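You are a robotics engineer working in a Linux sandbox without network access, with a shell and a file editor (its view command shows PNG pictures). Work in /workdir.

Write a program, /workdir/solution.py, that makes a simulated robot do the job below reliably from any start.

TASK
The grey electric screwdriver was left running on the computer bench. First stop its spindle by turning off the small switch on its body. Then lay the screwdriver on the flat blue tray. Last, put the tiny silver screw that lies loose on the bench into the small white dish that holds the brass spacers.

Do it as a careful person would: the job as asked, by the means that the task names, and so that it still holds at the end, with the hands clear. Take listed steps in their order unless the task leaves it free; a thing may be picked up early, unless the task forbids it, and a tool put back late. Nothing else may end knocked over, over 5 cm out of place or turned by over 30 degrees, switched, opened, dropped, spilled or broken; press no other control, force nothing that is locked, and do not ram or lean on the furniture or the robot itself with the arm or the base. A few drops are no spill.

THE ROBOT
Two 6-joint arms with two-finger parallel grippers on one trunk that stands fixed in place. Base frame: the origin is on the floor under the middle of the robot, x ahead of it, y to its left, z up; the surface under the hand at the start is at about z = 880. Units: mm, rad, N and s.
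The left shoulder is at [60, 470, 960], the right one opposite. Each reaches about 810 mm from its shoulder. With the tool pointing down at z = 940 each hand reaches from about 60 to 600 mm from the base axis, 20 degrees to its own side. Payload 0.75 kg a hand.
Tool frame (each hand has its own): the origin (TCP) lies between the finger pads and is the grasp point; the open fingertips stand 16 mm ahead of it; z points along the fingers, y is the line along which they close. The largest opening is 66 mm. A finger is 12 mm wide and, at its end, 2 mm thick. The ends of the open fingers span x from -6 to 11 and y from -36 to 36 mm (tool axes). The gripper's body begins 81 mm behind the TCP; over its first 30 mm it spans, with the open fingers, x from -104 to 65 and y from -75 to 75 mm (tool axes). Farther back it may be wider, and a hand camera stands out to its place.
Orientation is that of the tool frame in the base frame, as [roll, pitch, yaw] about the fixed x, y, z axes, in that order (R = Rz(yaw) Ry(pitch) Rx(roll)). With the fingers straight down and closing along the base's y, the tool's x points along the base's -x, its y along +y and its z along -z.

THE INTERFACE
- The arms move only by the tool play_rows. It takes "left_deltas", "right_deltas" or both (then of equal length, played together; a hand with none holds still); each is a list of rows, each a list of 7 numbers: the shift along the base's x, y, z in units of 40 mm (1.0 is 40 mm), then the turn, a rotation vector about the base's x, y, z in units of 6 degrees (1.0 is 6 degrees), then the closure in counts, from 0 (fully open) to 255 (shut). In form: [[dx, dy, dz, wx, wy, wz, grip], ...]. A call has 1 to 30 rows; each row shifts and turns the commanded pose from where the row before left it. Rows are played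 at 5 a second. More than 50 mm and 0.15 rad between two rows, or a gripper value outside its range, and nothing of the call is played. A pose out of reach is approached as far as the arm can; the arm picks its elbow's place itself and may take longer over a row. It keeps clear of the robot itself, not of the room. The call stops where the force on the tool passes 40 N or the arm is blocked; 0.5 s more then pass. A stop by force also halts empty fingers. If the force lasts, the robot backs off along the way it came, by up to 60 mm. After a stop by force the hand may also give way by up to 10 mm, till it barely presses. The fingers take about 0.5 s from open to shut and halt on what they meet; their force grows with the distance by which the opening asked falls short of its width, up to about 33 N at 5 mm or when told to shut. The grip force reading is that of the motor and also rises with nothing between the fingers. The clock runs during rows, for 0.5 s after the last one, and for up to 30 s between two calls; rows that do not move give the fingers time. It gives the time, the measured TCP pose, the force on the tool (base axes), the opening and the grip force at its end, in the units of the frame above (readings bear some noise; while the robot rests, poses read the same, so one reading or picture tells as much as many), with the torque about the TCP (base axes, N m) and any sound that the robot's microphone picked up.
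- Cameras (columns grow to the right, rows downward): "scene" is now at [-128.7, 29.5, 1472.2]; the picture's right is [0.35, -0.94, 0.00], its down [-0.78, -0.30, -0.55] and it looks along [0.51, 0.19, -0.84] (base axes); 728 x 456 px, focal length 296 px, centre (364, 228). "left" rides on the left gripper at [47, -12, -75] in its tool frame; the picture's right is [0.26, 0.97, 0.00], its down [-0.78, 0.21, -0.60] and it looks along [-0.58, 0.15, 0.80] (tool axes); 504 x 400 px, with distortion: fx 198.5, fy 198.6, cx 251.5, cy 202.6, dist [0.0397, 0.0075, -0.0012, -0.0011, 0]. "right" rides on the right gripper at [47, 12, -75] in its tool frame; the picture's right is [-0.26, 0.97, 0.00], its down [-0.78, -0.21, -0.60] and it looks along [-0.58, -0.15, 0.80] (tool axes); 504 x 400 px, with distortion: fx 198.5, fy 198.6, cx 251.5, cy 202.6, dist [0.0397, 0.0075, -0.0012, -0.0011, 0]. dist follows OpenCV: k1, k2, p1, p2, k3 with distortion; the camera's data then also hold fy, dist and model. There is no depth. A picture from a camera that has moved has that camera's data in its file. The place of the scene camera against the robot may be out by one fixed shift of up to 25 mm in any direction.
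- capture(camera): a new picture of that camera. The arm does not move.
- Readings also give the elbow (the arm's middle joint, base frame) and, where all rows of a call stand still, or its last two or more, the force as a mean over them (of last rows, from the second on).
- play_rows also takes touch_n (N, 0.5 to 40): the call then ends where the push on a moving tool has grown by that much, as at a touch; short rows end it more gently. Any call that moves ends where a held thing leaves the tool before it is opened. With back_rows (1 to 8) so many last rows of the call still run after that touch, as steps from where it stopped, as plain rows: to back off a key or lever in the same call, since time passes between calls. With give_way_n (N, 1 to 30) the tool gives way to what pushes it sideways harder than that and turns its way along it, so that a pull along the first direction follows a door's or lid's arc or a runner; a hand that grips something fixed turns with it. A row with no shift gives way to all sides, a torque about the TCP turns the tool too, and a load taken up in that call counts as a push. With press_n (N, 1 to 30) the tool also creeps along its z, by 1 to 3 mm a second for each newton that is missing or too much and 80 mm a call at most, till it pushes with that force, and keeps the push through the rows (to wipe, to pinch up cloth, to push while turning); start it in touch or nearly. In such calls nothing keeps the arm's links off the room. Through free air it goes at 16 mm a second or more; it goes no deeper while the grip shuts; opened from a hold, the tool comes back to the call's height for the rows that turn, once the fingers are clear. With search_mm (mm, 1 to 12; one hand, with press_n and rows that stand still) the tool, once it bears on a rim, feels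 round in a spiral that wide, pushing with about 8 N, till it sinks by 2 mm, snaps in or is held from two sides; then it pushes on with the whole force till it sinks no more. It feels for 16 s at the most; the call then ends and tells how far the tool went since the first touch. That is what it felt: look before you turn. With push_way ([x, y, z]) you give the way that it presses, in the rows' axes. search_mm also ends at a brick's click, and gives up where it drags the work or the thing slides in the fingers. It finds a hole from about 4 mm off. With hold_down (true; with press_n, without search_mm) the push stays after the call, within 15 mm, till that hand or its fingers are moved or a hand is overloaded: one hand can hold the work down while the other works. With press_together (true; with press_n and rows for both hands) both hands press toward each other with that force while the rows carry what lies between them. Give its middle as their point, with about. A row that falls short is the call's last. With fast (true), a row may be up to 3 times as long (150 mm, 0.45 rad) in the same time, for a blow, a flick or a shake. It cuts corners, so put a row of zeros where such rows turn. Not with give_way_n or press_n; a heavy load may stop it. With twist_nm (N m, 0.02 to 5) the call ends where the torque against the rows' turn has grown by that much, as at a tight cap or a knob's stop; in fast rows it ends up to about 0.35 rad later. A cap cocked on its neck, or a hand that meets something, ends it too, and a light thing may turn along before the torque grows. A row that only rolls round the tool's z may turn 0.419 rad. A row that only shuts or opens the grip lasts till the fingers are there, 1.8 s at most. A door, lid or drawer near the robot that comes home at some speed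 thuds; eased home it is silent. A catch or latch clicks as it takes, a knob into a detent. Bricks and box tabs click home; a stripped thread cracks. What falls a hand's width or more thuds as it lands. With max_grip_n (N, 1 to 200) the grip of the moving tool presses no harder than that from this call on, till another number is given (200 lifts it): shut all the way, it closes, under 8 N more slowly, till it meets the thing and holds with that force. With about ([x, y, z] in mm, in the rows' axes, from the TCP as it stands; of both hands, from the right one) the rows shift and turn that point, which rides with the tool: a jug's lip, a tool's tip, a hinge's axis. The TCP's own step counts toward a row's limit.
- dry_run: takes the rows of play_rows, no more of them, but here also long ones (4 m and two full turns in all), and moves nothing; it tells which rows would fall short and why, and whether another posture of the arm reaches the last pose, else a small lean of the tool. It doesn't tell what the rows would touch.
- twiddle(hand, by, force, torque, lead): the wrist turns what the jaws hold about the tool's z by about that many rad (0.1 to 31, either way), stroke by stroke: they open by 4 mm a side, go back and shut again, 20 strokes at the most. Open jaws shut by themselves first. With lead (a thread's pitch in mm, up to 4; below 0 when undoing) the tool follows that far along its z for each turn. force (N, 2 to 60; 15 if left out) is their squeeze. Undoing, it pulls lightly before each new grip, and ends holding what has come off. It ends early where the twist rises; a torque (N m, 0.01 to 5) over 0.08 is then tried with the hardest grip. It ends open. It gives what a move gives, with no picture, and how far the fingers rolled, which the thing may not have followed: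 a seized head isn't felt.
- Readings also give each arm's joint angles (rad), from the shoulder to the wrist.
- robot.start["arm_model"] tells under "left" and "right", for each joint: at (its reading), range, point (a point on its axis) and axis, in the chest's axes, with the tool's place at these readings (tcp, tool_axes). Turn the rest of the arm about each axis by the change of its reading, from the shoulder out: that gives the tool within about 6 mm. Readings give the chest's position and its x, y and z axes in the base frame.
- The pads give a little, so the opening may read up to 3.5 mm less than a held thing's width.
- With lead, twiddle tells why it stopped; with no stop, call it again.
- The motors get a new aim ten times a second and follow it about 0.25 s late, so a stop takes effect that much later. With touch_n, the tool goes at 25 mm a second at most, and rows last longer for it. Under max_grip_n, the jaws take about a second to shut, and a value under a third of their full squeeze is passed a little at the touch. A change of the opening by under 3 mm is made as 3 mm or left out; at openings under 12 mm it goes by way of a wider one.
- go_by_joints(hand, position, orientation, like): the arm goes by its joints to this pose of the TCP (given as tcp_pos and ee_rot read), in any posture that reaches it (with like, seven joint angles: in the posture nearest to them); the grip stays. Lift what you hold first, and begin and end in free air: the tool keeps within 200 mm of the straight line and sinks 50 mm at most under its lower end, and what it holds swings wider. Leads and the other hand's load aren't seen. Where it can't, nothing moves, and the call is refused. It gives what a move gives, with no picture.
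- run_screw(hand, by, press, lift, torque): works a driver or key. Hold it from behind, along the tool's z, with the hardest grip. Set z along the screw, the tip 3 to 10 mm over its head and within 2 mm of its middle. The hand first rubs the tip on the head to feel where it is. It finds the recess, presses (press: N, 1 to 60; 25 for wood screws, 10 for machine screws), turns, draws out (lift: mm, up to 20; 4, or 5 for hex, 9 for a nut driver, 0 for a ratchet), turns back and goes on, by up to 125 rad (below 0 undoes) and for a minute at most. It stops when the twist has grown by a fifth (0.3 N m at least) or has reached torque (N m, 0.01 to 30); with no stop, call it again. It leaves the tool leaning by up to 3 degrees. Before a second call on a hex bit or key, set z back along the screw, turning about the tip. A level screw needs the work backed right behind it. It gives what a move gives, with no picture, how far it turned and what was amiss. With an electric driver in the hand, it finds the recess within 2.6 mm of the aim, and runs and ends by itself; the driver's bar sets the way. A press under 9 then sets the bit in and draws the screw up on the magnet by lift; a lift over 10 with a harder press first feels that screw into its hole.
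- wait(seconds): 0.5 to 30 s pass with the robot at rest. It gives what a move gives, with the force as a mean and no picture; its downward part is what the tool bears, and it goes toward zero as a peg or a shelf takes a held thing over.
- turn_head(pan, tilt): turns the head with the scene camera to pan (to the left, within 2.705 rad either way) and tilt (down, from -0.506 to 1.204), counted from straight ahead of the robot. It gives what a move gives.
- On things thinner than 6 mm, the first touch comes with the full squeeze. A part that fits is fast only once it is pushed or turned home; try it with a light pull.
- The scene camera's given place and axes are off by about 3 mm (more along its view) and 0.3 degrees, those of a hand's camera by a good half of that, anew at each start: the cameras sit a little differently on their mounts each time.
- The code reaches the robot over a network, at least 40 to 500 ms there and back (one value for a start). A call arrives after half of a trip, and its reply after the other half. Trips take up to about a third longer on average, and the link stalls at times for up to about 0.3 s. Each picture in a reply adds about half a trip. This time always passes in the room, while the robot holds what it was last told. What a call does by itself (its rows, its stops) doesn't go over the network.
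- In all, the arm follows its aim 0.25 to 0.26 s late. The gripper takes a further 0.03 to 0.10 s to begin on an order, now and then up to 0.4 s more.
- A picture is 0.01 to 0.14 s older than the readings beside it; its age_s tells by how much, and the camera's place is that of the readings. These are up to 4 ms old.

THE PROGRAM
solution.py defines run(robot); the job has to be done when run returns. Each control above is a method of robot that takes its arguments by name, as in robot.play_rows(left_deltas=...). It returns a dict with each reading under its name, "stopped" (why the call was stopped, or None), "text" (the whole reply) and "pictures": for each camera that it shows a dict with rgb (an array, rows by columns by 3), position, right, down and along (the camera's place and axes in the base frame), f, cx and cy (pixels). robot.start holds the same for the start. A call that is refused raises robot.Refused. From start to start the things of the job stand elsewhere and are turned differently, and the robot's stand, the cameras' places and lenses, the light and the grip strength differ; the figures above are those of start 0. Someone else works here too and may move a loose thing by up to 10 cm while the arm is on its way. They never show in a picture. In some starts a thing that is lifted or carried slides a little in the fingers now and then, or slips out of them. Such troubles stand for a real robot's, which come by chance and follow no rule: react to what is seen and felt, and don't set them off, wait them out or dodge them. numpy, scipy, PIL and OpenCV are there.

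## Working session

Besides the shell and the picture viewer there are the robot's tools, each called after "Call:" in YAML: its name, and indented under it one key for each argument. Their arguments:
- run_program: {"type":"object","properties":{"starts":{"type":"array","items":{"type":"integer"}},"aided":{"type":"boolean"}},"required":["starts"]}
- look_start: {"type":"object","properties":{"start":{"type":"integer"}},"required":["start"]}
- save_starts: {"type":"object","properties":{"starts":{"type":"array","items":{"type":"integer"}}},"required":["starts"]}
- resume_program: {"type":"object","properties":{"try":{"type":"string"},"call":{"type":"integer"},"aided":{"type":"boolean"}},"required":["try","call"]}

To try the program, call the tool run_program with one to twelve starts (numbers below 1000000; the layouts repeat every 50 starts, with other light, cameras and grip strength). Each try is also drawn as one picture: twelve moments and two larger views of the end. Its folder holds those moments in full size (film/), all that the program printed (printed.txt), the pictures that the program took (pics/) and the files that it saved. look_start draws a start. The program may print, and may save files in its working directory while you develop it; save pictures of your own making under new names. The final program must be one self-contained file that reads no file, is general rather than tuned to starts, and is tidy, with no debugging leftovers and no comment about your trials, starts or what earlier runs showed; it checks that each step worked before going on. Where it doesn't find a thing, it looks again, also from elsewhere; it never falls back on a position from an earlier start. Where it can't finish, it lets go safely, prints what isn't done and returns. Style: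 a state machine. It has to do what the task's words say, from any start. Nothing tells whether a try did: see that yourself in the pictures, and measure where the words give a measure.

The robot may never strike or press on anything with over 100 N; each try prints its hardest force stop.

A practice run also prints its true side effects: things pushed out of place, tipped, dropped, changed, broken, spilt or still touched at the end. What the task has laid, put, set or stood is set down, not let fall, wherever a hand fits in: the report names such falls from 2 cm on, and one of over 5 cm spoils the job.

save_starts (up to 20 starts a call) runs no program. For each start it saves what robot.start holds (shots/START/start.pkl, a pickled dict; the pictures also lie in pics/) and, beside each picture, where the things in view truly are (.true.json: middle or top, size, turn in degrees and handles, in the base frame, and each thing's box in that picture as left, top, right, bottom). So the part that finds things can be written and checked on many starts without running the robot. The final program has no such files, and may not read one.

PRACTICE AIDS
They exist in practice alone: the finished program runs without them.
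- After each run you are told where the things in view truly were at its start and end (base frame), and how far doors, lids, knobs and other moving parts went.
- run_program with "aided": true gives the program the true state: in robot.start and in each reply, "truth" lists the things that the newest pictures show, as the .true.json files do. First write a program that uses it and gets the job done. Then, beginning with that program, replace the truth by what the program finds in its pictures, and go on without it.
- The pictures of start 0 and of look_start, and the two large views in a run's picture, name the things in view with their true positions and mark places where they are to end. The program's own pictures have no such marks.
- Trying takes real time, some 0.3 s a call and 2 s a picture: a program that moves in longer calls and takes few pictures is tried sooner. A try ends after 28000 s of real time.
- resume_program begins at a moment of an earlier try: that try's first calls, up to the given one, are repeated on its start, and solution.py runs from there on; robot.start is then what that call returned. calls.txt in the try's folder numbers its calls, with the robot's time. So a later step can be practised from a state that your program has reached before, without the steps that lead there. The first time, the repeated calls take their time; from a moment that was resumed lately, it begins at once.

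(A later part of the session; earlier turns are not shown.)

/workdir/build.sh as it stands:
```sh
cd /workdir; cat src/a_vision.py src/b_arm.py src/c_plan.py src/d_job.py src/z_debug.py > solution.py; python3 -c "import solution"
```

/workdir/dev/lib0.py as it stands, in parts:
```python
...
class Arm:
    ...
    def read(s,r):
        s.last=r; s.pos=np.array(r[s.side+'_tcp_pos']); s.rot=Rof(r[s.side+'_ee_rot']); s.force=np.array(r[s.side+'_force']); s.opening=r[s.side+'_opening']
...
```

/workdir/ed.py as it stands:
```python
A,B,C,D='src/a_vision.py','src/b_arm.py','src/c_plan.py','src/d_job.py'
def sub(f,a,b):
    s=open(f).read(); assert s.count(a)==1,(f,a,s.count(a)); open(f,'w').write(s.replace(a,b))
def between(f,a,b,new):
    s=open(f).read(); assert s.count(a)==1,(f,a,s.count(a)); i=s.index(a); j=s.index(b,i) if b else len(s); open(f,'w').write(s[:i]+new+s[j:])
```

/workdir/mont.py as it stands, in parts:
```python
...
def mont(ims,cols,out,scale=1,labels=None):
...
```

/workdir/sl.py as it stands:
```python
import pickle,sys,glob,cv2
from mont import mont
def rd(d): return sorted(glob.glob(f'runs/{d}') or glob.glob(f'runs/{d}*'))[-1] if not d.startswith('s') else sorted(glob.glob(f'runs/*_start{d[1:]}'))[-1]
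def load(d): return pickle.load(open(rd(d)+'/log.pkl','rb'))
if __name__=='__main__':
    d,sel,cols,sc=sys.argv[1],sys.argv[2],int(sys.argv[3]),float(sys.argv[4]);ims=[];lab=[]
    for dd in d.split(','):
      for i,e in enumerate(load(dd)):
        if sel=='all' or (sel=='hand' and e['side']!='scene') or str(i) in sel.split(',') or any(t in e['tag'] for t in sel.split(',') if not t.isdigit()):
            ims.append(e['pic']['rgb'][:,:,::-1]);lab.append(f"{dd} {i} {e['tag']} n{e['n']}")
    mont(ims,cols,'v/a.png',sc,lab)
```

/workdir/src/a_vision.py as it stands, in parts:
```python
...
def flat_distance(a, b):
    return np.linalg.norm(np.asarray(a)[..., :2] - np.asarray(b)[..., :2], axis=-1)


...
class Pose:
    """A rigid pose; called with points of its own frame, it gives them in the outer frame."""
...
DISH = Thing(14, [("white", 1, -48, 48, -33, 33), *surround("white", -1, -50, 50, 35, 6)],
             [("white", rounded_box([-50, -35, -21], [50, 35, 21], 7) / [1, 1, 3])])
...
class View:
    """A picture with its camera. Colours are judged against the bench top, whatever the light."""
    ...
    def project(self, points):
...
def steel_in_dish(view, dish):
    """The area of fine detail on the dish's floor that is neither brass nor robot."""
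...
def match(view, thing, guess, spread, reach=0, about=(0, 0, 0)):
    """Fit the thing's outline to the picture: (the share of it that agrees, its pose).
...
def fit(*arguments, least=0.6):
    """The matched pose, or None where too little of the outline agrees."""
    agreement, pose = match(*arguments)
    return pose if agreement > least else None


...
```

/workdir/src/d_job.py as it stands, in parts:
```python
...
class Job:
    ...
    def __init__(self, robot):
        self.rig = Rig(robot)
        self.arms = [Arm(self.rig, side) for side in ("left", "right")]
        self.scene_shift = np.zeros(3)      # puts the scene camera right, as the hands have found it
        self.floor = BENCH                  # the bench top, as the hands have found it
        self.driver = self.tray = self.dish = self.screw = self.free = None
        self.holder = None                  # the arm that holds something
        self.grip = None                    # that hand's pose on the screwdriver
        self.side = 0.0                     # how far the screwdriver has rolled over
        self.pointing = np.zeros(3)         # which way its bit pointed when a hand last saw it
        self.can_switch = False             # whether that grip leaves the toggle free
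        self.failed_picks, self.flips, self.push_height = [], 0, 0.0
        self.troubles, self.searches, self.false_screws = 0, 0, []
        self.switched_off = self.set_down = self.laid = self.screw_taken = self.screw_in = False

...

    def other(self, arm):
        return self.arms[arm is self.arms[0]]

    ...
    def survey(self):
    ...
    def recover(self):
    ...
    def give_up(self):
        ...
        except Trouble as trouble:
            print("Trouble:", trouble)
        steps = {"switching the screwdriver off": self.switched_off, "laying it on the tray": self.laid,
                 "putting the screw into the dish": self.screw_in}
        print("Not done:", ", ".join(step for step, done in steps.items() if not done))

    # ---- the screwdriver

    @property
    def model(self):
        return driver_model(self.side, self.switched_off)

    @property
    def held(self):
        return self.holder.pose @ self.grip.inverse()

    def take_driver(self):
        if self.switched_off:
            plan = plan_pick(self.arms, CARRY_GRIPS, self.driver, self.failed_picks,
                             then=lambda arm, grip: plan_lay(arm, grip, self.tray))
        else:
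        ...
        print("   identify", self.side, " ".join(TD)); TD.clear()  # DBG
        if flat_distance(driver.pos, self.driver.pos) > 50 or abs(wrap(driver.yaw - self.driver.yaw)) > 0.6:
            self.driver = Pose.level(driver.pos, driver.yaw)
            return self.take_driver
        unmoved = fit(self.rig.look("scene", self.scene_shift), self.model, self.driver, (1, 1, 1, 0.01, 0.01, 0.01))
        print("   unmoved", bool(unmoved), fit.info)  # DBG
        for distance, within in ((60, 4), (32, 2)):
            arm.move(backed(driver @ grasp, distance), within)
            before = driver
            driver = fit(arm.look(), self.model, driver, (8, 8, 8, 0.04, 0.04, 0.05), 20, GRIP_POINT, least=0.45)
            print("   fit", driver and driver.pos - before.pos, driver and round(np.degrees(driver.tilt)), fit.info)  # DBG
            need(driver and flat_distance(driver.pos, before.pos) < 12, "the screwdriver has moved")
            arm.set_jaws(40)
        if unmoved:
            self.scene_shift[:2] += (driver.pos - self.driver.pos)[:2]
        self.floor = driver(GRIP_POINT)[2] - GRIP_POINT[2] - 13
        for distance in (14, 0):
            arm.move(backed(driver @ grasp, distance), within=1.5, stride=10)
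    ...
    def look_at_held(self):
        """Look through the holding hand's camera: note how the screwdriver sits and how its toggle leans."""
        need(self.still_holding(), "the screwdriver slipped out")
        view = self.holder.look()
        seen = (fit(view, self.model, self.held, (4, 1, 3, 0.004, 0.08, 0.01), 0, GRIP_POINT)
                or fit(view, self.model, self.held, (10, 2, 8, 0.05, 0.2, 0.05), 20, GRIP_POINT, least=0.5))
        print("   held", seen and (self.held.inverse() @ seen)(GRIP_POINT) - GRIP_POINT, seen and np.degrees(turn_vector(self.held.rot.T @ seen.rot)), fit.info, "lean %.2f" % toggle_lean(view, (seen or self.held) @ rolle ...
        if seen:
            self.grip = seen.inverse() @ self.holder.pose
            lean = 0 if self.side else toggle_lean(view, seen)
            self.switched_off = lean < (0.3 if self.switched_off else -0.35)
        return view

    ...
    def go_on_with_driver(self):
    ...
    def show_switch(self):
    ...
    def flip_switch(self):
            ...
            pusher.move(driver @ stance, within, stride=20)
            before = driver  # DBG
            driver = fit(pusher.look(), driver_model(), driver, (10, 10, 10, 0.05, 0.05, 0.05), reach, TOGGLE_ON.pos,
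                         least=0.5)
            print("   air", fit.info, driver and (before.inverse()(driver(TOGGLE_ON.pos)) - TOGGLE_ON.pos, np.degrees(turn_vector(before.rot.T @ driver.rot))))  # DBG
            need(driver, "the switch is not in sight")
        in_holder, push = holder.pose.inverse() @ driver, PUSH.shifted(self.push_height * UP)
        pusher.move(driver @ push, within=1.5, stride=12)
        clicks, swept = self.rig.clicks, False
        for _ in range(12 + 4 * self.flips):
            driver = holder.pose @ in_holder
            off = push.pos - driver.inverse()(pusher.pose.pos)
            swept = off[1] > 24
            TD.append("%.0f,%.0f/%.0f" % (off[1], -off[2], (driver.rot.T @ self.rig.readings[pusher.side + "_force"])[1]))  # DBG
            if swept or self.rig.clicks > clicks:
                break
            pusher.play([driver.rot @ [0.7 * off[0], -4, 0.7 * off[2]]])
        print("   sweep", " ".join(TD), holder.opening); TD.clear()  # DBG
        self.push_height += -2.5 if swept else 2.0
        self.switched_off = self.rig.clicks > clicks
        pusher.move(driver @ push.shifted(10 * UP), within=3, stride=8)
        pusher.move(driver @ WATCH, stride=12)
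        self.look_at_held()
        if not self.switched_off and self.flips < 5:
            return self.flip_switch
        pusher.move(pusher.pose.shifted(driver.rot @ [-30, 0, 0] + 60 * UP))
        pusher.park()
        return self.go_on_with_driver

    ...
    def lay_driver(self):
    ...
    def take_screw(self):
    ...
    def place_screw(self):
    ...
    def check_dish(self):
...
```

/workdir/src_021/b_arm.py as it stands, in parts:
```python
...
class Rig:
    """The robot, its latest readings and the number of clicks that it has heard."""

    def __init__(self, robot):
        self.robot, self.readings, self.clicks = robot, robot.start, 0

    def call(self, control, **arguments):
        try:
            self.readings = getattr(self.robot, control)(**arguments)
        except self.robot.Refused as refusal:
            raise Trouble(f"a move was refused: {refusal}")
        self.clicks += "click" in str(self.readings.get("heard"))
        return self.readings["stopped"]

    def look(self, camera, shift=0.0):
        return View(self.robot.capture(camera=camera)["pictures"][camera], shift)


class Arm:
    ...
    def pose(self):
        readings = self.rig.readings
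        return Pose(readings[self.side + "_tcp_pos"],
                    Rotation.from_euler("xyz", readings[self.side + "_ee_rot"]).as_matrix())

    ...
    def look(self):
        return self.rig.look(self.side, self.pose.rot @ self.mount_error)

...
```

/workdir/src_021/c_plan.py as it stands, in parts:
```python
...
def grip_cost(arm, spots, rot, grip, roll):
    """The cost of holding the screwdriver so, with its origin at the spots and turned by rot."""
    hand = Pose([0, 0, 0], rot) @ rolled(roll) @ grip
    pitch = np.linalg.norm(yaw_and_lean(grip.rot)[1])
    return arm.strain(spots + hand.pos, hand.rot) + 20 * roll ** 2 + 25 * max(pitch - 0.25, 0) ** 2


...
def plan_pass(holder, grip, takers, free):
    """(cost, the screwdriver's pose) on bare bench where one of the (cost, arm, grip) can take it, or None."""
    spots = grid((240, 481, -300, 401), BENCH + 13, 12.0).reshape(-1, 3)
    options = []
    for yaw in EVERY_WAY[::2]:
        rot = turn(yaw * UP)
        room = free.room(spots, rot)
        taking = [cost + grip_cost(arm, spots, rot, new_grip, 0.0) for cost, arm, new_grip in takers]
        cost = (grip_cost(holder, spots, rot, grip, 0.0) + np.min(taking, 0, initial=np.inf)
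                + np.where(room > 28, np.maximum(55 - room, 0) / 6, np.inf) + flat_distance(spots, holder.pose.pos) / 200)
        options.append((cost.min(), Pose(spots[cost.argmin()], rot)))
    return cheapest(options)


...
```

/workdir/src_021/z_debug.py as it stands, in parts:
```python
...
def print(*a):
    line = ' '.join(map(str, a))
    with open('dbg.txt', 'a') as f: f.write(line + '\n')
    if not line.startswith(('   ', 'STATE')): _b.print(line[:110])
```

```bash
cd /workdir && for d in 019_start0 019_start2; do sed -n '1,/seek_screw/p' runs/$d/dbg.txt | cut -c1-130 | grep -v -e " fit" -e unmoved; echo; done
```

```text
MODE tip0+
STATE survey 0.0
STATE take_driver 3.5
   pick left 0.0 (-0.0, array([ 0.3, -0. ])) 0.0
   identify 0.0 1.00+1.00 0.85+0.00 0.87+0.16 0.77+0.30 0.86+0.10 0.85+0.00
   grip 25.5 [-20.    0.9   6.6] [  5.3 -15.2   0. ] 876
STATE go_on_with_driver 26.4
   held [-0.8 -0.   0.7] [-0.  -0.3  0.1] 0.89 lean 0.40
Trouble: tipped on purpose
STATE recover 35.6
STATE go_on_with_driver 36.5
   held None None 0.19 lean -0.15
STATE lay_driver 36.5
   lay 1.5 [373.2   1.7 897. ] -172 9
   held None None 0.0 lean 0.00
   tray [-4.  -7.1  1.9] 0.97
   down 3.4/3 3.4/5 3.5/4 3.7/6 3.7/8 [0.7 0.2 3.8] 2.1
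STATE survey 64.6
STATE take_driver 73.1
   pick left 1.1 (-0.0, array([-0.2, -0. ])) 0.0
   identify -1.5707963267948966 0.74+0.31 0.83+0.00 0.88+0.65 0.71+0.29 0.85+0.66 0.83+0.00
   grip 25.3 [-19.9   0.7   8.2] [10.1 -9.2  0. ] 879
STATE go_on_with_driver 103.2
   held [-1.2  1.1  4.5] [0.  0.9 0. ] 0.7 lean 0.04
STATE lay_driver 103.2
   lay 1.2 [381.6 -13.7 897. ] -7 9
   held [-0.1 -0.6 -1. ] [-0.   1.2  0.2] 0.76 lean 0.05
   tray [ -5.3 -13.5   1.6] 0.81
   down 6.3/1 6.0/2 3.3/0 3.1/3 3.0/6 [ 0.2 -0.1  3. ] -0.5
STATE survey 133.8
STATE seek_screw 139.5

MODE tip0-
STATE survey 0.0
STATE take_driver 3.6
   pick left 0.0 (-0.0, array([ 0.3, -0. ])) 0.0
   identify 0.0 1.00+1.00 0.89+0.03 0.87+0.00 0.79+0.08 0.87+0.00 0.90+0.06
   grip 25.6 [-20.3   0.5   6.4] [13.6  9.   0. ] 877
STATE go_on_with_driver 25.4
   held [0.3 1.7 1.1] [ 0.1 -0.1 -0.1] 0.65 lean 0.48
Trouble: tipped on purpose
STATE recover 32.5
STATE go_on_with_driver 33.3
   held None None 0.0 lean 0.00
STATE show_switch 33.3
   show 0.2 [420. 180. 933.] 60
   held None None 0.07 lean -0.09
STATE flip_switch 44.6
   air 0.13 None
Trouble: the switch is not in sight
STATE recover 46.0
STATE go_on_with_driver 51.0
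   held None None 0.07 lean -0.11
STATE lay_driver 51.0
   lay 4.4 [289.7 -90.4 897. ] 172 17
   held None None 0.0 lean 0.00
   tray [-0.2 -0.8 -2.9] 0.91
   down 8.2/2 8.3/4 8.2/5 8.2/6 8.3/8 [ 0.2 -0.4  8.4] -0.1
STATE survey 87.3
STATE take_driver 96.3
   pick left 3.8 (-0.0, array([-0.2, -0. ])) 0.0
   identify -1.5707963267948966 0.79+0.21 0.86+0.07 0.85+0.38 0.78+0.19 0.87+0.00 0.86+0.29
   grip 25.6 [-21.3   0.9   8.8] [14.1 13.5  0. ] 876
STATE go_on_with_driver 121.6
   held [-0.9  1.9 -2.3] [-0.  -4.1  0.3] 0.6 lean -0.28
STATE lay_driver 121.6
   lay 3.7 [300.4 -85.6 897. ] 7 17
   held [ 0.1 -1.1  1. ] [-3.   0.4 -0.4] 0.54 lean -0.24
   tray [ 2.1 -5.3 -3.2] 0.9
   down -1.8/13 -1.9/14 -1.9/14 -1.9/15 -1.9/16 [ 0.9 -0.3 -1.8] 9.5
STATE survey 153.3
STATE seek_screw 159.3
```

```bash
cd /workdir && python3 - <<'E'
from ed import *
sub(B,'''    """The robot, its latest readings and the number of clicks that it has heard."""''','''    """The robot, its latest readings, and the state of the switch, which clicks whenever it goes over."""''')
sub(B,'self.robot, self.readings, self.clicks = robot, robot.start, 0','self.robot, self.readings, self.switched_off = robot, robot.start, False')
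sub(B,'''        self.clicks += "click" in''','''        self.switched_off ^= "click" in''')
sub(D,'self.switched_off = self.set_down = self.laid =','self.set_down = self.laid =')
sub(D,'''    def other(self, arm):''','''    @property
    def switched_off(self):
        return self.rig.switched_off

    def other(self, arm):''')
sub(D,'''            self.switched_off = lean < (0.3 if self.switched_off else -0.35)''','''            self.rig.switched_off = bool(lean < (0.3 if self.switched_off else -0.35))''')
sub(D,'''        clicks, swept = self.rig.clicks, False
''','')
sub(D,'if swept or self.rig.clicks > clicks:','if swept or self.switched_off:')
sub(D,'''        self.switched_off = self.rig.clicks > clicks
''','')
sub(D,'''            before = driver
            driver = fit(arm.look(), self.model, driver, (8, 8, 8,''','''            before = driver
            driver = fit(arm.look(), self.model, before, (8, 8, 8,''')
sub(C,'''            cost = (grip_cost(holder, spots, rot, grip, 0.0) + np.min(taking, 0, initial=np.inf)
                + np.where(room > 28, np.maximum(55 - room, 0) / 6, np.inf) + flat_distance(spots, holder.pose.pos) / 200)'''[4:],'''        cost = (grip_cost(holder, spots, rot, grip, 0.0) + np.min(taking, 0, initial=np.inf)
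                + np.where(room > 28, np.maximum(55 - room, 0) / 6, np.inf)
                + flat_distance(spots, holder.pose.pos) / 200)''')
E
cat > final.sh <<'E'
cat src/a_vision.py src/b_arm.py src/c_plan.py src/d_job.py | grep -v '# DBG' > final.py
E
sh final.sh; sh build.sh; wc -l final.py; awk 'length>120{print FILENAME": "FNR": "length}' final.py; python3 -m pyflakes final.py 2>&1 | head; grep -n -e TD -e MODE -e clicks -e "print(" final.py; sed -n '/^class Job/,$p' final.py
```

```text
1120 final.py
python3.13: No module named pyflakes
431:    """The robot, its latest readings, and the state of the switch, which clicks whenever it goes over."""
774:                print("Trouble:", trouble)
777:                return print("Done: the screwdriver is off and on the tray, the screw is in the dish.")
857:            print("Trouble:", trouble)
860:        print("Not done:", ", ".join(step for step, done in steps.items() if not done))
957:        """Set the other hand's fingers astride the toggle and sweep them sideways until it clicks."""
class Job:
    """A state machine: each state does one step, checks it, and returns the next state."""

    def __init__(self, robot):
        self.rig = Rig(robot)
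        self.arms = [Arm(self.rig, side) for side in ("left", "right")]
        self.scene_shift = np.zeros(3)      # puts the scene camera right, as the hands have found it
        self.floor = BENCH                  # the bench top, as the hands have found it
        self.driver = self.tray = self.dish = self.screw = self.free = None
        self.holder = None                  # the arm that holds something
        self.grip = None                    # that hand's pose on the screwdriver
        self.side = 0.0                     # how far the screwdriver has rolled over
        self.pointing = np.zeros(3)         # which way its bit pointed when a hand last saw it
        self.can_switch = False             # whether that grip leaves the toggle free
        self.failed_picks, self.flips, self.push_height = [], 0, 0.0
        self.troubles, self.searches, self.false_screws = 0, 0, []
        self.set_down = self.laid = self.screw_taken = self.screw_in = False

    def run(self):
        state = self.survey
        for _ in range(MOST_STEPS):
            try:
                state = state()
            except Trouble as trouble:
                print("Trouble:", trouble)
                state, self.troubles = self.recover, self.troubles + 1
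            if not state:
                return print("Done: the screwdriver is off and on the tray, the screw is in the dish.")
            if self.troubles > MOST_TROUBLES:
                break
        self.give_up()

    @property
    def switched_off(self):
        return self.rig.switched_off

    def other(self, arm):
        return self.arms[arm is self.arms[0]]

    def still_holding(self):
        return self.holder and (20 < self.holder.opening < 33 if self.grip else 1.2 < self.holder.opening < 9)

    def note_empty_hands(self):
        if self.grip:
            self.pointing = self.held.rot[:, 0]
        self.holder = self.grip = None

    def locate(self, view, thing, last=None):
        """A thing's pose on the bench by the scene camera, or None. The last pose helps where it is partly hidden."""
        rough = search(view, thing)
        agreement, fine = max((match(view, thing, guess, (10, 10, 8, 1e-3, 1e-3, 0.1), 10 * (guess is last))
                               for guess in (last, rough) if guess), key=lambda entry: entry[0], default=(0, None))
        if agreement < 0.6:
            return last or rough
        ray = fine.pos - view.camera.pos
        return fine.shifted(ray * (BENCH + thing.height / 2 - fine.pos[2]) / ray[2])

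    def glance(self, thing, last):
        return self.locate(self.rig.look("scene", self.scene_shift), thing, last)

    # ---- taking stock

    def survey(self):
        for arm in self.arms:
            arm.park()
        for pan, tilt in HEAD_POSES:
            self.rig.call("turn_head", pan=pan, tilt=tilt)
            view = self.rig.look("scene", self.scene_shift)
            self.tray, self.dish = self.locate(view, TRAY), self.locate(view, DISH)
            if self.tray and self.dish:
                view.hide(DISH, self.dish)
                self.driver = self.locate(view, self.model)
                if self.driver:
                    break
        else:
            raise Trouble("the screwdriver, the tray or the dish is not in sight")
        if self.driver.rot[:, 0] @ self.pointing < -0.5:
            self.driver = self.driver @ END_FOR_END
        corners = (self.tray.inverse() @ self.driver)(FOOTPRINT)
        self.laid = self.switched_off and self.set_down and (abs(corners[:, :2]) < [147, 92]).all()
        if not self.laid:
            self.free = FreeSpace(view, self.driver, self.tray, self.dish)
            return self.take_driver
        if self.screw_in:
            return None
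        return self.check_dish if self.screw_taken else self.seek_screw

    def recover(self):
        if self.still_holding():
            self.other(self.holder).park()
            self.holder.lift(max(self.floor + CLEARANCE - self.holder.pose(TIP)[2], 0))
            return self.go_on_with_driver if self.grip else self.place_screw
        self.note_empty_hands()
        for arm in self.arms:
            arm.set_jaws(min(arm.opening + 16, 66))
        return self.survey

    def give_up(self):
        try:
            if self.still_holding():
                arm = self.holder
                self.other(arm).park()
                arm.touch_down(arm.pose.shifted((self.floor + 14 - arm.pose(TIP)[2]) * UP))
                arm.let_go(arm.opening + 16)
            for arm in self.arms:
                arm.park()
        except Trouble as trouble:
            print("Trouble:", trouble)
        steps = {"switching the screwdriver off": self.switched_off, "laying it on the tray": self.laid,
                 "putting the screw into the dish": self.screw_in}
        print("Not done:", ", ".join(step for step, done in steps.items() if not done))

    # ---- the screwdriver

    @property
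    def model(self):
        return driver_model(self.side, self.switched_off)

    @property
    def held(self):
        return self.holder.pose @ self.grip.inverse()

    def take_driver(self):
        if self.switched_off:
            plan = plan_pick(self.arms, CARRY_GRIPS, self.driver, self.failed_picks,
                             then=lambda arm, grip: plan_lay(arm, grip, self.tray))
        else:
            plan = plan_pick(self.arms, SWITCH_GRIPS, self.driver, self.failed_picks)
        _, arm, grip, roll = need(plan or plan_pick(self.arms, CARRY_GRIPS, self.driver, self.failed_picks),
                                  "the screwdriver is out of reach")
        self.failed_picks.append((arm, grip))
        grasp = rolled(roll) @ grip.shifted(20 * abs(roll) * UP)        # keeps the lower fingertip off the bench
        arm.set_jaws(66)
        hover = backed(self.driver @ grasp, 110)
        arm.move(hover.shifted([-50, 0, 30]))
        arm.move(hover)
        self.side, driver = need(identify_driver(arm.look(), self.driver, self.switched_off),
                                 "the screwdriver is not where it was")
        self.pointing = driver.rot[:, 0]
        if flat_distance(driver.pos, self.driver.pos) > 50 or abs(wrap(driver.yaw - self.driver.yaw)) > 0.6:
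            self.driver = Pose.level(driver.pos, driver.yaw)
            return self.take_driver
        unmoved = fit(self.rig.look("scene", self.scene_shift), self.model, self.driver, (1, 1, 1, 0.01, 0.01, 0.01))
        for distance, within in ((60, 4), (32, 2)):
            arm.move(backed(driver @ grasp, distance), within)
            before = driver
            driver = fit(arm.look(), self.model, before, (8, 8, 8, 0.04, 0.04, 0.05), 20, GRIP_POINT, least=0.45)
            need(driver and flat_distance(driver.pos, before.pos) < 12, "the screwdriver has moved")
            arm.set_jaws(40)
        if unmoved:
            self.scene_shift[:2] += (driver.pos - self.driver.pos)[:2]
        self.floor = driver(GRIP_POINT)[2] - GRIP_POINT[2] - 13
        for distance in (14, 0):
            arm.move(backed(driver @ grasp, distance), within=1.5, stride=10)
        arm.ease_off(11)
        grip_taken = rolled(-roll) @ driver.inverse() @ arm.pose
        self.set_down = False
        arm.set_jaws(0)
        need(21 < arm.opening < 30, "the fingers missed the screwdriver")
        self.holder, self.grip, self.can_switch = arm, grip_taken, grip in SWITCH_GRIPS
        self.failed_picks, self.flips, self.push_height = [], 0, 0.0
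        arm.lift(CLEARANCE, within=3)
        return self.go_on_with_driver

    def look_at_held(self):
        """Look through the holding hand's camera: note how the screwdriver sits and how its toggle leans."""
        need(self.still_holding(), "the screwdriver slipped out")
        view = self.holder.look()
        seen = (fit(view, self.model, self.held, (4, 1, 3, 0.004, 0.08, 0.01), 0, GRIP_POINT)
                or fit(view, self.model, self.held, (10, 2, 8, 0.05, 0.2, 0.05), 20, GRIP_POINT, least=0.5))
        if seen:
            self.grip = seen.inverse() @ self.holder.pose
            lean = 0 if self.side else toggle_lean(view, seen)
            self.rig.switched_off = bool(lean < (0.3 if self.switched_off else -0.35))
        return view

    def carry(self, driver, clearance=CLEARANCE):
        """Bring the screwdriver, level and low over the bench, to above this pose; it is drawn back before it turns."""
        arm, held = self.holder, self.held
        height = self.floor + 13 + clearance
        goal = Pose([*driver.pos[:2], height], driver.rot) @ self.grip
        if np.linalg.norm(goal.pos - arm.pose.pos) > 20:
            arm.take_up_slack()
            level = Pose.level([*held.pos[:2], max(height, self.held.pos[2])], held.yaw) @ self.grip
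            if held.tilt > 0.06:
                arm.move(level, stride=12)
            if level.pos[0] > goal.pos[0] + 40:
                arm.move(arm.pose.shifted([goal.pos[0] - level.pos[0], 0, 0]), stride=18)
                arm.take_up_slack()
        arm.move(goal, within=4, stride=18)

    def go_on_with_driver(self):
        self.look_at_held()
        if self.switched_off:
            return self.lay_driver
        return self.show_switch if self.can_switch and self.flips < 5 else self.pass_driver

    def show_switch(self):
        pusher = self.other(self.holder)
        _, place = need(plan_showing(self.holder, pusher, self.grip, self.side, self.free), "the hands cannot meet")
        self.carry(place, place.pos[2] - BENCH - 13)
        self.look_at_held()
        pusher.set_jaws(44)
        pusher.move((self.held @ rolled(self.side) @ WATCH).shifted(self.held.rot @ [-30, 0, 0] + 60 * UP), stride=35)
        return self.flip_switch

    def flip_switch(self):
        """Set the other hand's fingers astride the toggle and sweep them sideways until it clicks."""
        holder, pusher, driver = self.holder, self.other(self.holder), self.held @ rolled(self.side)
        self.flips += 1
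        for stance, within, reach in ((WATCH, 5, 44), (WATCH, 2.5, 12), (PUSH.shifted([-6, 0, 10]), 2, 8)):
            pusher.move(driver @ stance, within, stride=20)
            driver = fit(pusher.look(), driver_model(), driver, (10, 10, 10, 0.05, 0.05, 0.05), reach, TOGGLE_ON.pos,
                         least=0.5)
            need(driver, "the switch is not in sight")
        in_holder, push = holder.pose.inverse() @ driver, PUSH.shifted(self.push_height * UP)
        pusher.move(driver @ push, within=1.5, stride=12)
        for _ in range(12 + 4 * self.flips):
            driver = holder.pose @ in_holder
            off = push.pos - driver.inverse()(pusher.pose.pos)
            swept = off[1] > 24
            if swept or self.switched_off:
                break
            pusher.play([driver.rot @ [0.7 * off[0], -4, 0.7 * off[2]]])
        self.push_height += -2.5 if swept else 2.0
        pusher.move(driver @ push.shifted(10 * UP), within=3, stride=8)
        pusher.move(driver @ WATCH, stride=12)
        self.look_at_held()
        if not self.switched_off and self.flips < 5:
            return self.flip_switch
        pusher.move(pusher.pose.shifted(driver.rot @ [-30, 0, 0] + 60 * UP))
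        pusher.park()
        return self.go_on_with_driver

    def set_driver_down(self, driver):
        arm = self.holder
        self.carry(driver)
        arm.touch_down(driver @ self.grip)
        need(self.still_holding(), "the screwdriver slipped out")
        self.note_empty_hands()
        self.set_down = self.switched_off
        arm.let_go(38)
        return self.survey

    def lay_driver(self):
        self.tray = self.glance(TRAY, self.tray)
        plan = plan_lay(self.holder, self.grip, self.tray)
        passing = plan and plan[0] > 4 and self.plan_handover()
        if not plan or passing and passing[0] + 2 < plan[0]:
            return self.pass_driver
        self.carry(plan[1])
        tray = fit(self.look_at_held(), TRAY, self.tray, (15, 15, 6, 0.05, 0.05, 0.05), 50)
        tray = tray or fit(self.rig.look("scene", self.scene_shift), TRAY, self.tray, (3, 3, 3, 1e-3, 1e-3, 0.02))
        need(tray, "the tray is not under the hand")
        need(self.switched_off, "the switch is on again")
        return self.set_driver_down(tray @ self.tray.inverse() @ plan[1])

    def plan_handover(self):
        if self.switched_off:
            takers = [(plan[0], arm, grip) for arm in self.arms for grip in CARRY_GRIPS
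                      for plan in [plan_lay(arm, grip, self.tray)] if plan]
        else:
            takers = [(0, arm, grip) for arm in self.arms for grip in SWITCH_GRIPS]
        return plan_pass(self.holder, self.grip, takers, self.free)

    def pass_driver(self):
        """Put the screwdriver down on bare bench where the next step can take it."""
        _, place = need(self.plan_handover(), "there is no room to change hands")
        return self.set_driver_down(place.shifted((self.floor - BENCH) * UP))

    # ---- the screw

    def seek_screw(self):
        """Fly a hand's camera over the bench, from where the screw was last seen, until it shows."""
        start = self.screw.pos if self.screw else LOOKOUTS[0]
        stagger = self.searches % 2 * np.array([30, -60, 0])
        for spot in sorted(LOOKOUTS, key=lambda spot: np.linalg.norm((spot - start) * [1, 2, 0])):
            _, pose, arm = cheapest([plan and (*plan, arm) for arm in self.arms
                                     for plan in [plan_reach(arm, spot + stagger, arm.square_yaw)]])
            self.other(arm).park()
            arm.set_jaws(66)
            arm.move(pose, stride=40)
            for score, screw in find_screws(arm.look(), around(spot, 220), self.floor, step=0.8):
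                if score > 0.35 and all(flat_distance(screw.pos, false) > 15 for false in self.false_screws):
                    self.screw = screw
                    return self.take_screw
        self.searches, self.false_screws = self.searches + 1, []
        raise Trouble("the screw is not in sight")

    def see_screw(self, view, reach, least=0.35):
        """The screw where it is seen near its last place, or None."""
        for score, screw in find_screws(view, around(self.screw.pos, reach + 25), self.floor):
            if score > least and flat_distance(screw.pos, self.screw.pos) < reach:
                return screw
        return None

    def pinch(self, arm, shift=(HEAD_GRIP, 0, 0)):
        return self.screw @ need(plan_pinch(arm, self.screw), "the screw is out of reach")[1].shifted(shift)

    def take_screw(self):
        plans = [(plan_pinch(arm, self.screw), plan_reach(arm, self.dish.pos, 0.0), arm) for arm in self.arms]
        _, arm = need(cheapest([pinch and reach and (pinch[0] + reach[0], arm) for pinch, reach, arm in plans]),
                      "the screw is out of reach")
        self.other(arm).park()
        arm.set_jaws(66)
        confirmed = False
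        for height, within in ((85, None), (48, 4)):
            arm.move(self.pinch(arm).shifted(height * UP), within, stride=25)
            view = arm.look()
            seen = self.see_screw(view, 25) or self.see_screw(view, 120, least=0.5)
            if seen:
                before, self.screw, confirmed = self.screw, seen, True
                if flat_distance(seen.pos, before.pos) > 25:
                    return self.take_screw
        if not confirmed:
            self.false_screws.append(self.screw.pos)
            raise Trouble("the screw is not where it seemed to be")
        _, shift, opening = plan_gap(view, self.screw)
        arm.set_jaws(opening)
        arm.move(self.pinch(arm, shift).shifted(28 * UP), within=2, stride=15)
        view = arm.look()
        seen = self.see_screw(view, 8, least=0.5)
        self.screw = Pose(seen.pos, self.screw.rot) if seen else self.screw
        need(clutter(view, self.screw(grid((-8, 9, -3, 4), 0.0, 1.0))).mean() > 0.15, "the screw has moved")
        arm.touch_down(self.pinch(arm, shift))
        self.floor = arm.pose(TIP)[2]
        arm.set_jaws(0)
        need(1.2 < arm.opening < 9, "the fingers missed the screw")
        self.holder, self.screw_taken = arm, True
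        arm.lift(CLEARANCE - 6, within=4)
        if self.see_screw(arm.look(), 6, least=0.5):
            arm.touch_down(self.pinch(arm, shift))
            self.holder = None
            raise Trouble("the screw is still on the bench")
        return self.place_screw

    def hover_over_dish(self, arm, height):
        """Bring the dish into the hand's view, from another angle after each trouble: its pose, and the view."""
        dish = self.dish = self.glance(DISH, self.dish)
        yaw = arm.bearing(dish.pos) + (0.0, 0.35, -0.35)[self.troubles % 3]
        beyond = 57 - max(abs(heading(yaw) @ dish.rot) * [50, 35, 0])       # keeps its near end in the picture
        spot = dish.pos + beyond * heading(yaw) + (self.floor + height - dish.pos[2]) * UP
        arm.move(need(plan_reach(arm, spot, yaw), "the dish is out of reach")[1], within=5, stride=18)
        view = arm.look()
        seen = fit(view, DISH, dish, (15, 15, 6, 0.06, 0.06, 0.1), 50)
        return need(seen, "the dish is not under the hand"), view

    def place_screw(self):
        arm = self.holder
        dish, view = self.hover_over_dish(arm, CLEARANCE - 2)
        _, drop = need(plan_drop(arm, view, dish), "the dish is out of reach")
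        for _ in range(2):
            arm.move((dish @ drop).shifted(28 * UP), within=2, stride=12)
            dish = need(fit(arm.look(), DISH, dish, (4, 4, 3, 0.02, 0.02, 0.03)), "the dish has moved")
        arm.touch_down(dish @ drop)
        self.holder, self.screw = None, Pose(dish.pos)
        arm.let_go(13)
        return self.check_dish

    def check_dish(self):
        nearest = min(self.arms, key=lambda arm: flat_distance(arm.pose.pos, self.dish.pos))
        arm = nearest if plan_reach(nearest, self.dish.pos + [40, 0, 70], 0.0) else self.other(nearest)
        self.other(arm).park()
        arm.set_jaws(66)
        dish, view = self.hover_over_dish(arm, 70)
        self.screw_in = steel_in_dish(view, dish) > 35
        return self.survey if self.screw_in else self.seek_screw


def run(robot):
    Job(robot).run()
```

```bash
cd /workdir && python3 - <<'E'
from ed import *
sub(D,'''            if not state:
                return print("Done: the screwdriver is off and on the tray, the screw is in the dish.")
''','''            if state is None:
                print("Done: the screwdriver is off and on the tray, the screw is in the dish.")
                return
''')
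sub(D,'''        self.side = 0.0                     # how far the screwdriver has rolled over
        self.pointing = np.zeros(3)         # which way its bit pointed when a hand last saw it
        self.can_switch = False             # whether that grip leaves the toggle free
''','''        self.can_switch = False             # whether that grip leaves the toggle free
        self.side = 0.0                     # how far the screwdriver has rolled over
        self.pointing = np.zeros(3)         # which way its bit pointed when a hand last saw it
''')
sub(D,'''    def go_on_with_driver(self):
''','''    def go_on_with_driver(self):
        """With the screwdriver in hand, choose the next step by the state of its switch."""
''')
sub(D,'''    def survey(self):
''','''    def survey(self):
        """With the hands out of the way, find the things, turning the head as needed, and see what is left to do."""
''')
sub(D,'''    def recover(self):
''','''    def recover(self):
        """After a trouble, go on with what is still held, or else open the hands and take stock."""
''')
sub(D,'''    def give_up(self):
''','''    def give_up(self):
        """Set down what is held, clear the hands away and tell what is left undone."""
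''')
sub(D,'''    def take_driver(self):
''','''    def take_driver(self):
        """Close in on the screwdriver by the hand's own camera, grip its body and lift it."""
''')
sub(D,'''    def show_switch(self):
''','''    def show_switch(self):
        """Hold the switch towards the other hand and bring that hand near."""
''')
sub(D,'''    def lay_driver(self):
''','''    def lay_driver(self):
        """Lay the screwdriver on the tray, or pass it on where another grip reaches the tray better."""
''')
sub(D,'''    def take_screw(self):
''','''    def take_screw(self):
        """Close in on the screw, feel for the bench with the fingertips, pinch the screw and lift it."""
''')
sub(D,'''    def place_screw(self):
''','''    def place_screw(self):
        """Set the screw down on a free patch of the dish's floor."""
''')
sub(D,'''    def check_dish(self):
''','''    def check_dish(self):
        """Look into the dish for the screw."""
''')
E
sh build.sh; sh final.sh; awk 'length>120{print FILENAME": "FNR": "length}' final.py
cat > t_st.py <<'E'
# steel_in_dish on views of the dish before the screw is in it (should be small) and at the check (should be large)
import glob
exec(open('src/a_vision.py').read()); TD=[]
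from sl import load
emp,full=[],[]
for d in sorted(glob.glob('runs/02[12]*')):
    L=load(d[5:]); chk=[e for e in L if 'check_dish' in e['tag'] and e['side']!='scene'][-1]
    f=chk['fits'][-1]; v=View(chk['pic'],f['cam']-np.array(chk['pic']['position'])); p=match(v,DISH,Pose(*f['guess']),f['spread'],50)[1]; full.append(round(steel_in_dish(v,p)))
    for e in L:
        if e['side']!='scene' and e['tag'].split('/')[0] in('seek_screw','take_screw','take_driver'):
            v=View(e['pic']); u=v.project(p.pos)
            if 60<u[0]<440 and 40<u[1]<300 and np.linalg.norm(v.camera.pos-p.pos)<230:
                a,q=match(v,DISH,p,(15,15,6,.06,.06,.1),50)
                if a>.75: emp.append(round(steel_in_dish(v,q)))
print('with',sorted(full));print('without',sorted(emp))
E
python3 t_st.py
```

```text
with [78, 80, 80, 82, 107, 109, 114, 119, 120, 123, 125, 127, 128, 132, 139, 142, 143, 150, 150, 156, 159, 170]
without [0, 0, 0, 0, 0, 0, 0, 0, 0, 0, 0, 0, 0, 0, 0, 0, 0, 0, 0, 0, 0, 0, 0, 0, 0, 0, 0, 0, 0, 0, 0, 0, 0, 0, 0, 1, 1, 1, 1, 1, 1, 1, 2, 2, 3, 3, 3, 3, 3, 3, 4, 4, 4, 5, 5, 5, 6, 6, 6, 6, 6, 7, 7, 7, 8, 9, 10, 11, 12, 12, 14, 17, 18, 20, 20, 22, 27, 39, 46, 68, 69, 69, 74, 164]
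```

```bash
cd /workdir && python3 - <<'E'
s=open('t_st.py').read()
s=s.replace("emp.append(round(steel_in_dish(v,q)))","""
                    emp.append(round(steel_in_dish(v,q)))
                    if emp[-1]>30:
                        im=v.rgb[...,::-1].astype(np.uint8).copy(); cv2.polylines(im,[v.project(q([[x,y,-.5] for x,y in((41,26),(41,-26),(-41,-26),(-41,26))])).astype(np.int32)],True,(0,0,255)); ims.append(im);lab.append(f"{d[5:]} {e['tag'][:11]} {emp[-1]}")""").replace("emp,full=[],[]","emp,full,ims,lab=[],[],[],[]\nfrom mont import mont")+"mont(ims,4,'v/a.png',.8,lab)\n"
exec(s)
E
```

```text
with [78, 80, 80, 82, 107, 109, 114, 119, 120, 123, 125, 127, 128, 132, 139, 142, 143, 150, 150, 156, 159, 170]
without [0, 0, 0, 0, 0, 0, 0, 0, 0, 0, 0, 0, 0, 0, 0, 0, 0, 0, 0, 0, 0, 0, 0, 0, 0, 0, 0, 0, 0, 0, 0, 0, 0, 0, 0, 1, 1, 1, 1, 1, 1, 1, 2, 2, 3, 3, 3, 3, 3, 3, 4, 4, 4, 5, 5, 5, 6, 6, 6, 6, 6, 7, 7, 7, 8, 9, 10, 11, 12, 12, 14, 17, 18, 20, 20, 22, 27, 39, 46, 68, 69, 69, 74, 164]
```

View /workdir/v/a.png

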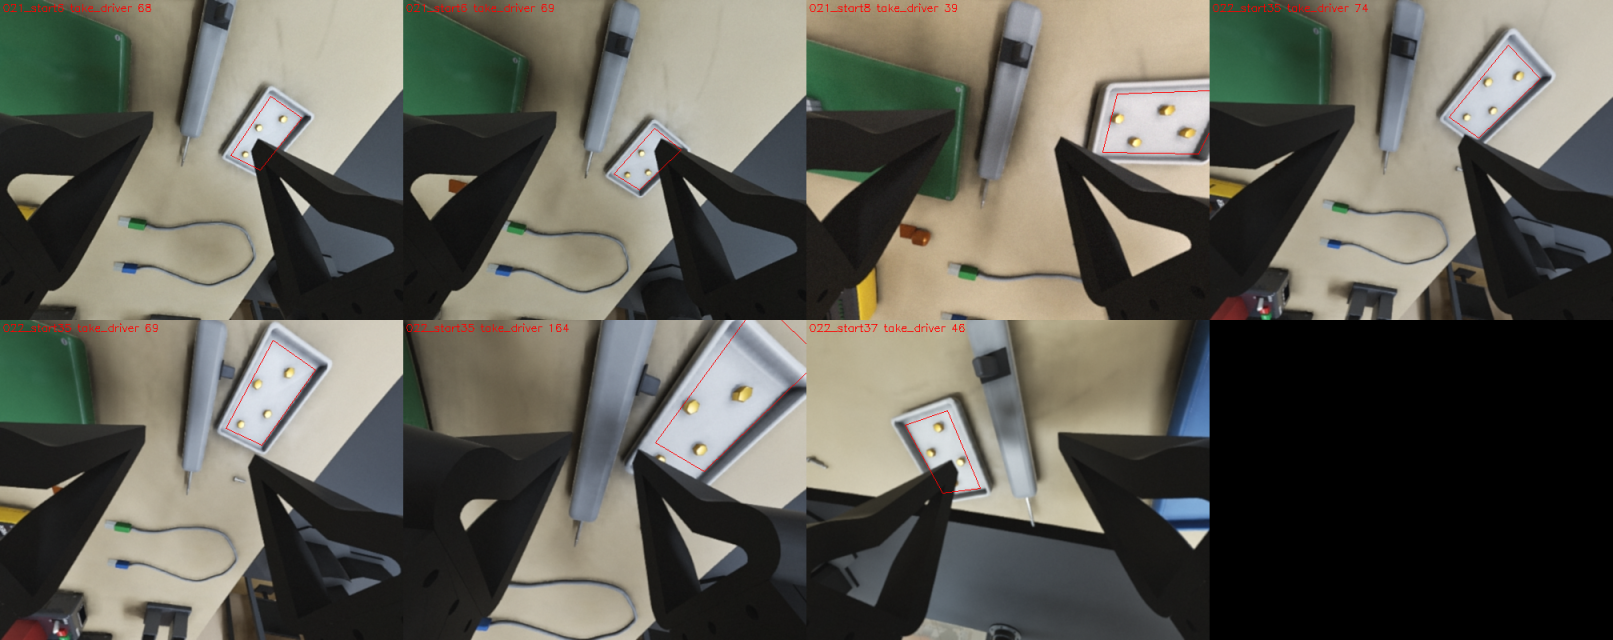

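```bash
cd /workdir && python3 - <<'E'
from ed import *
sub(D,'steel_in_dish(view, dish) > 35','steel_in_dish(view, dish) > 45')
E
sh build.sh; sh final.sh; python3 -c "import solution, final"; cp -r src src_023
```

```text
(no output)
```

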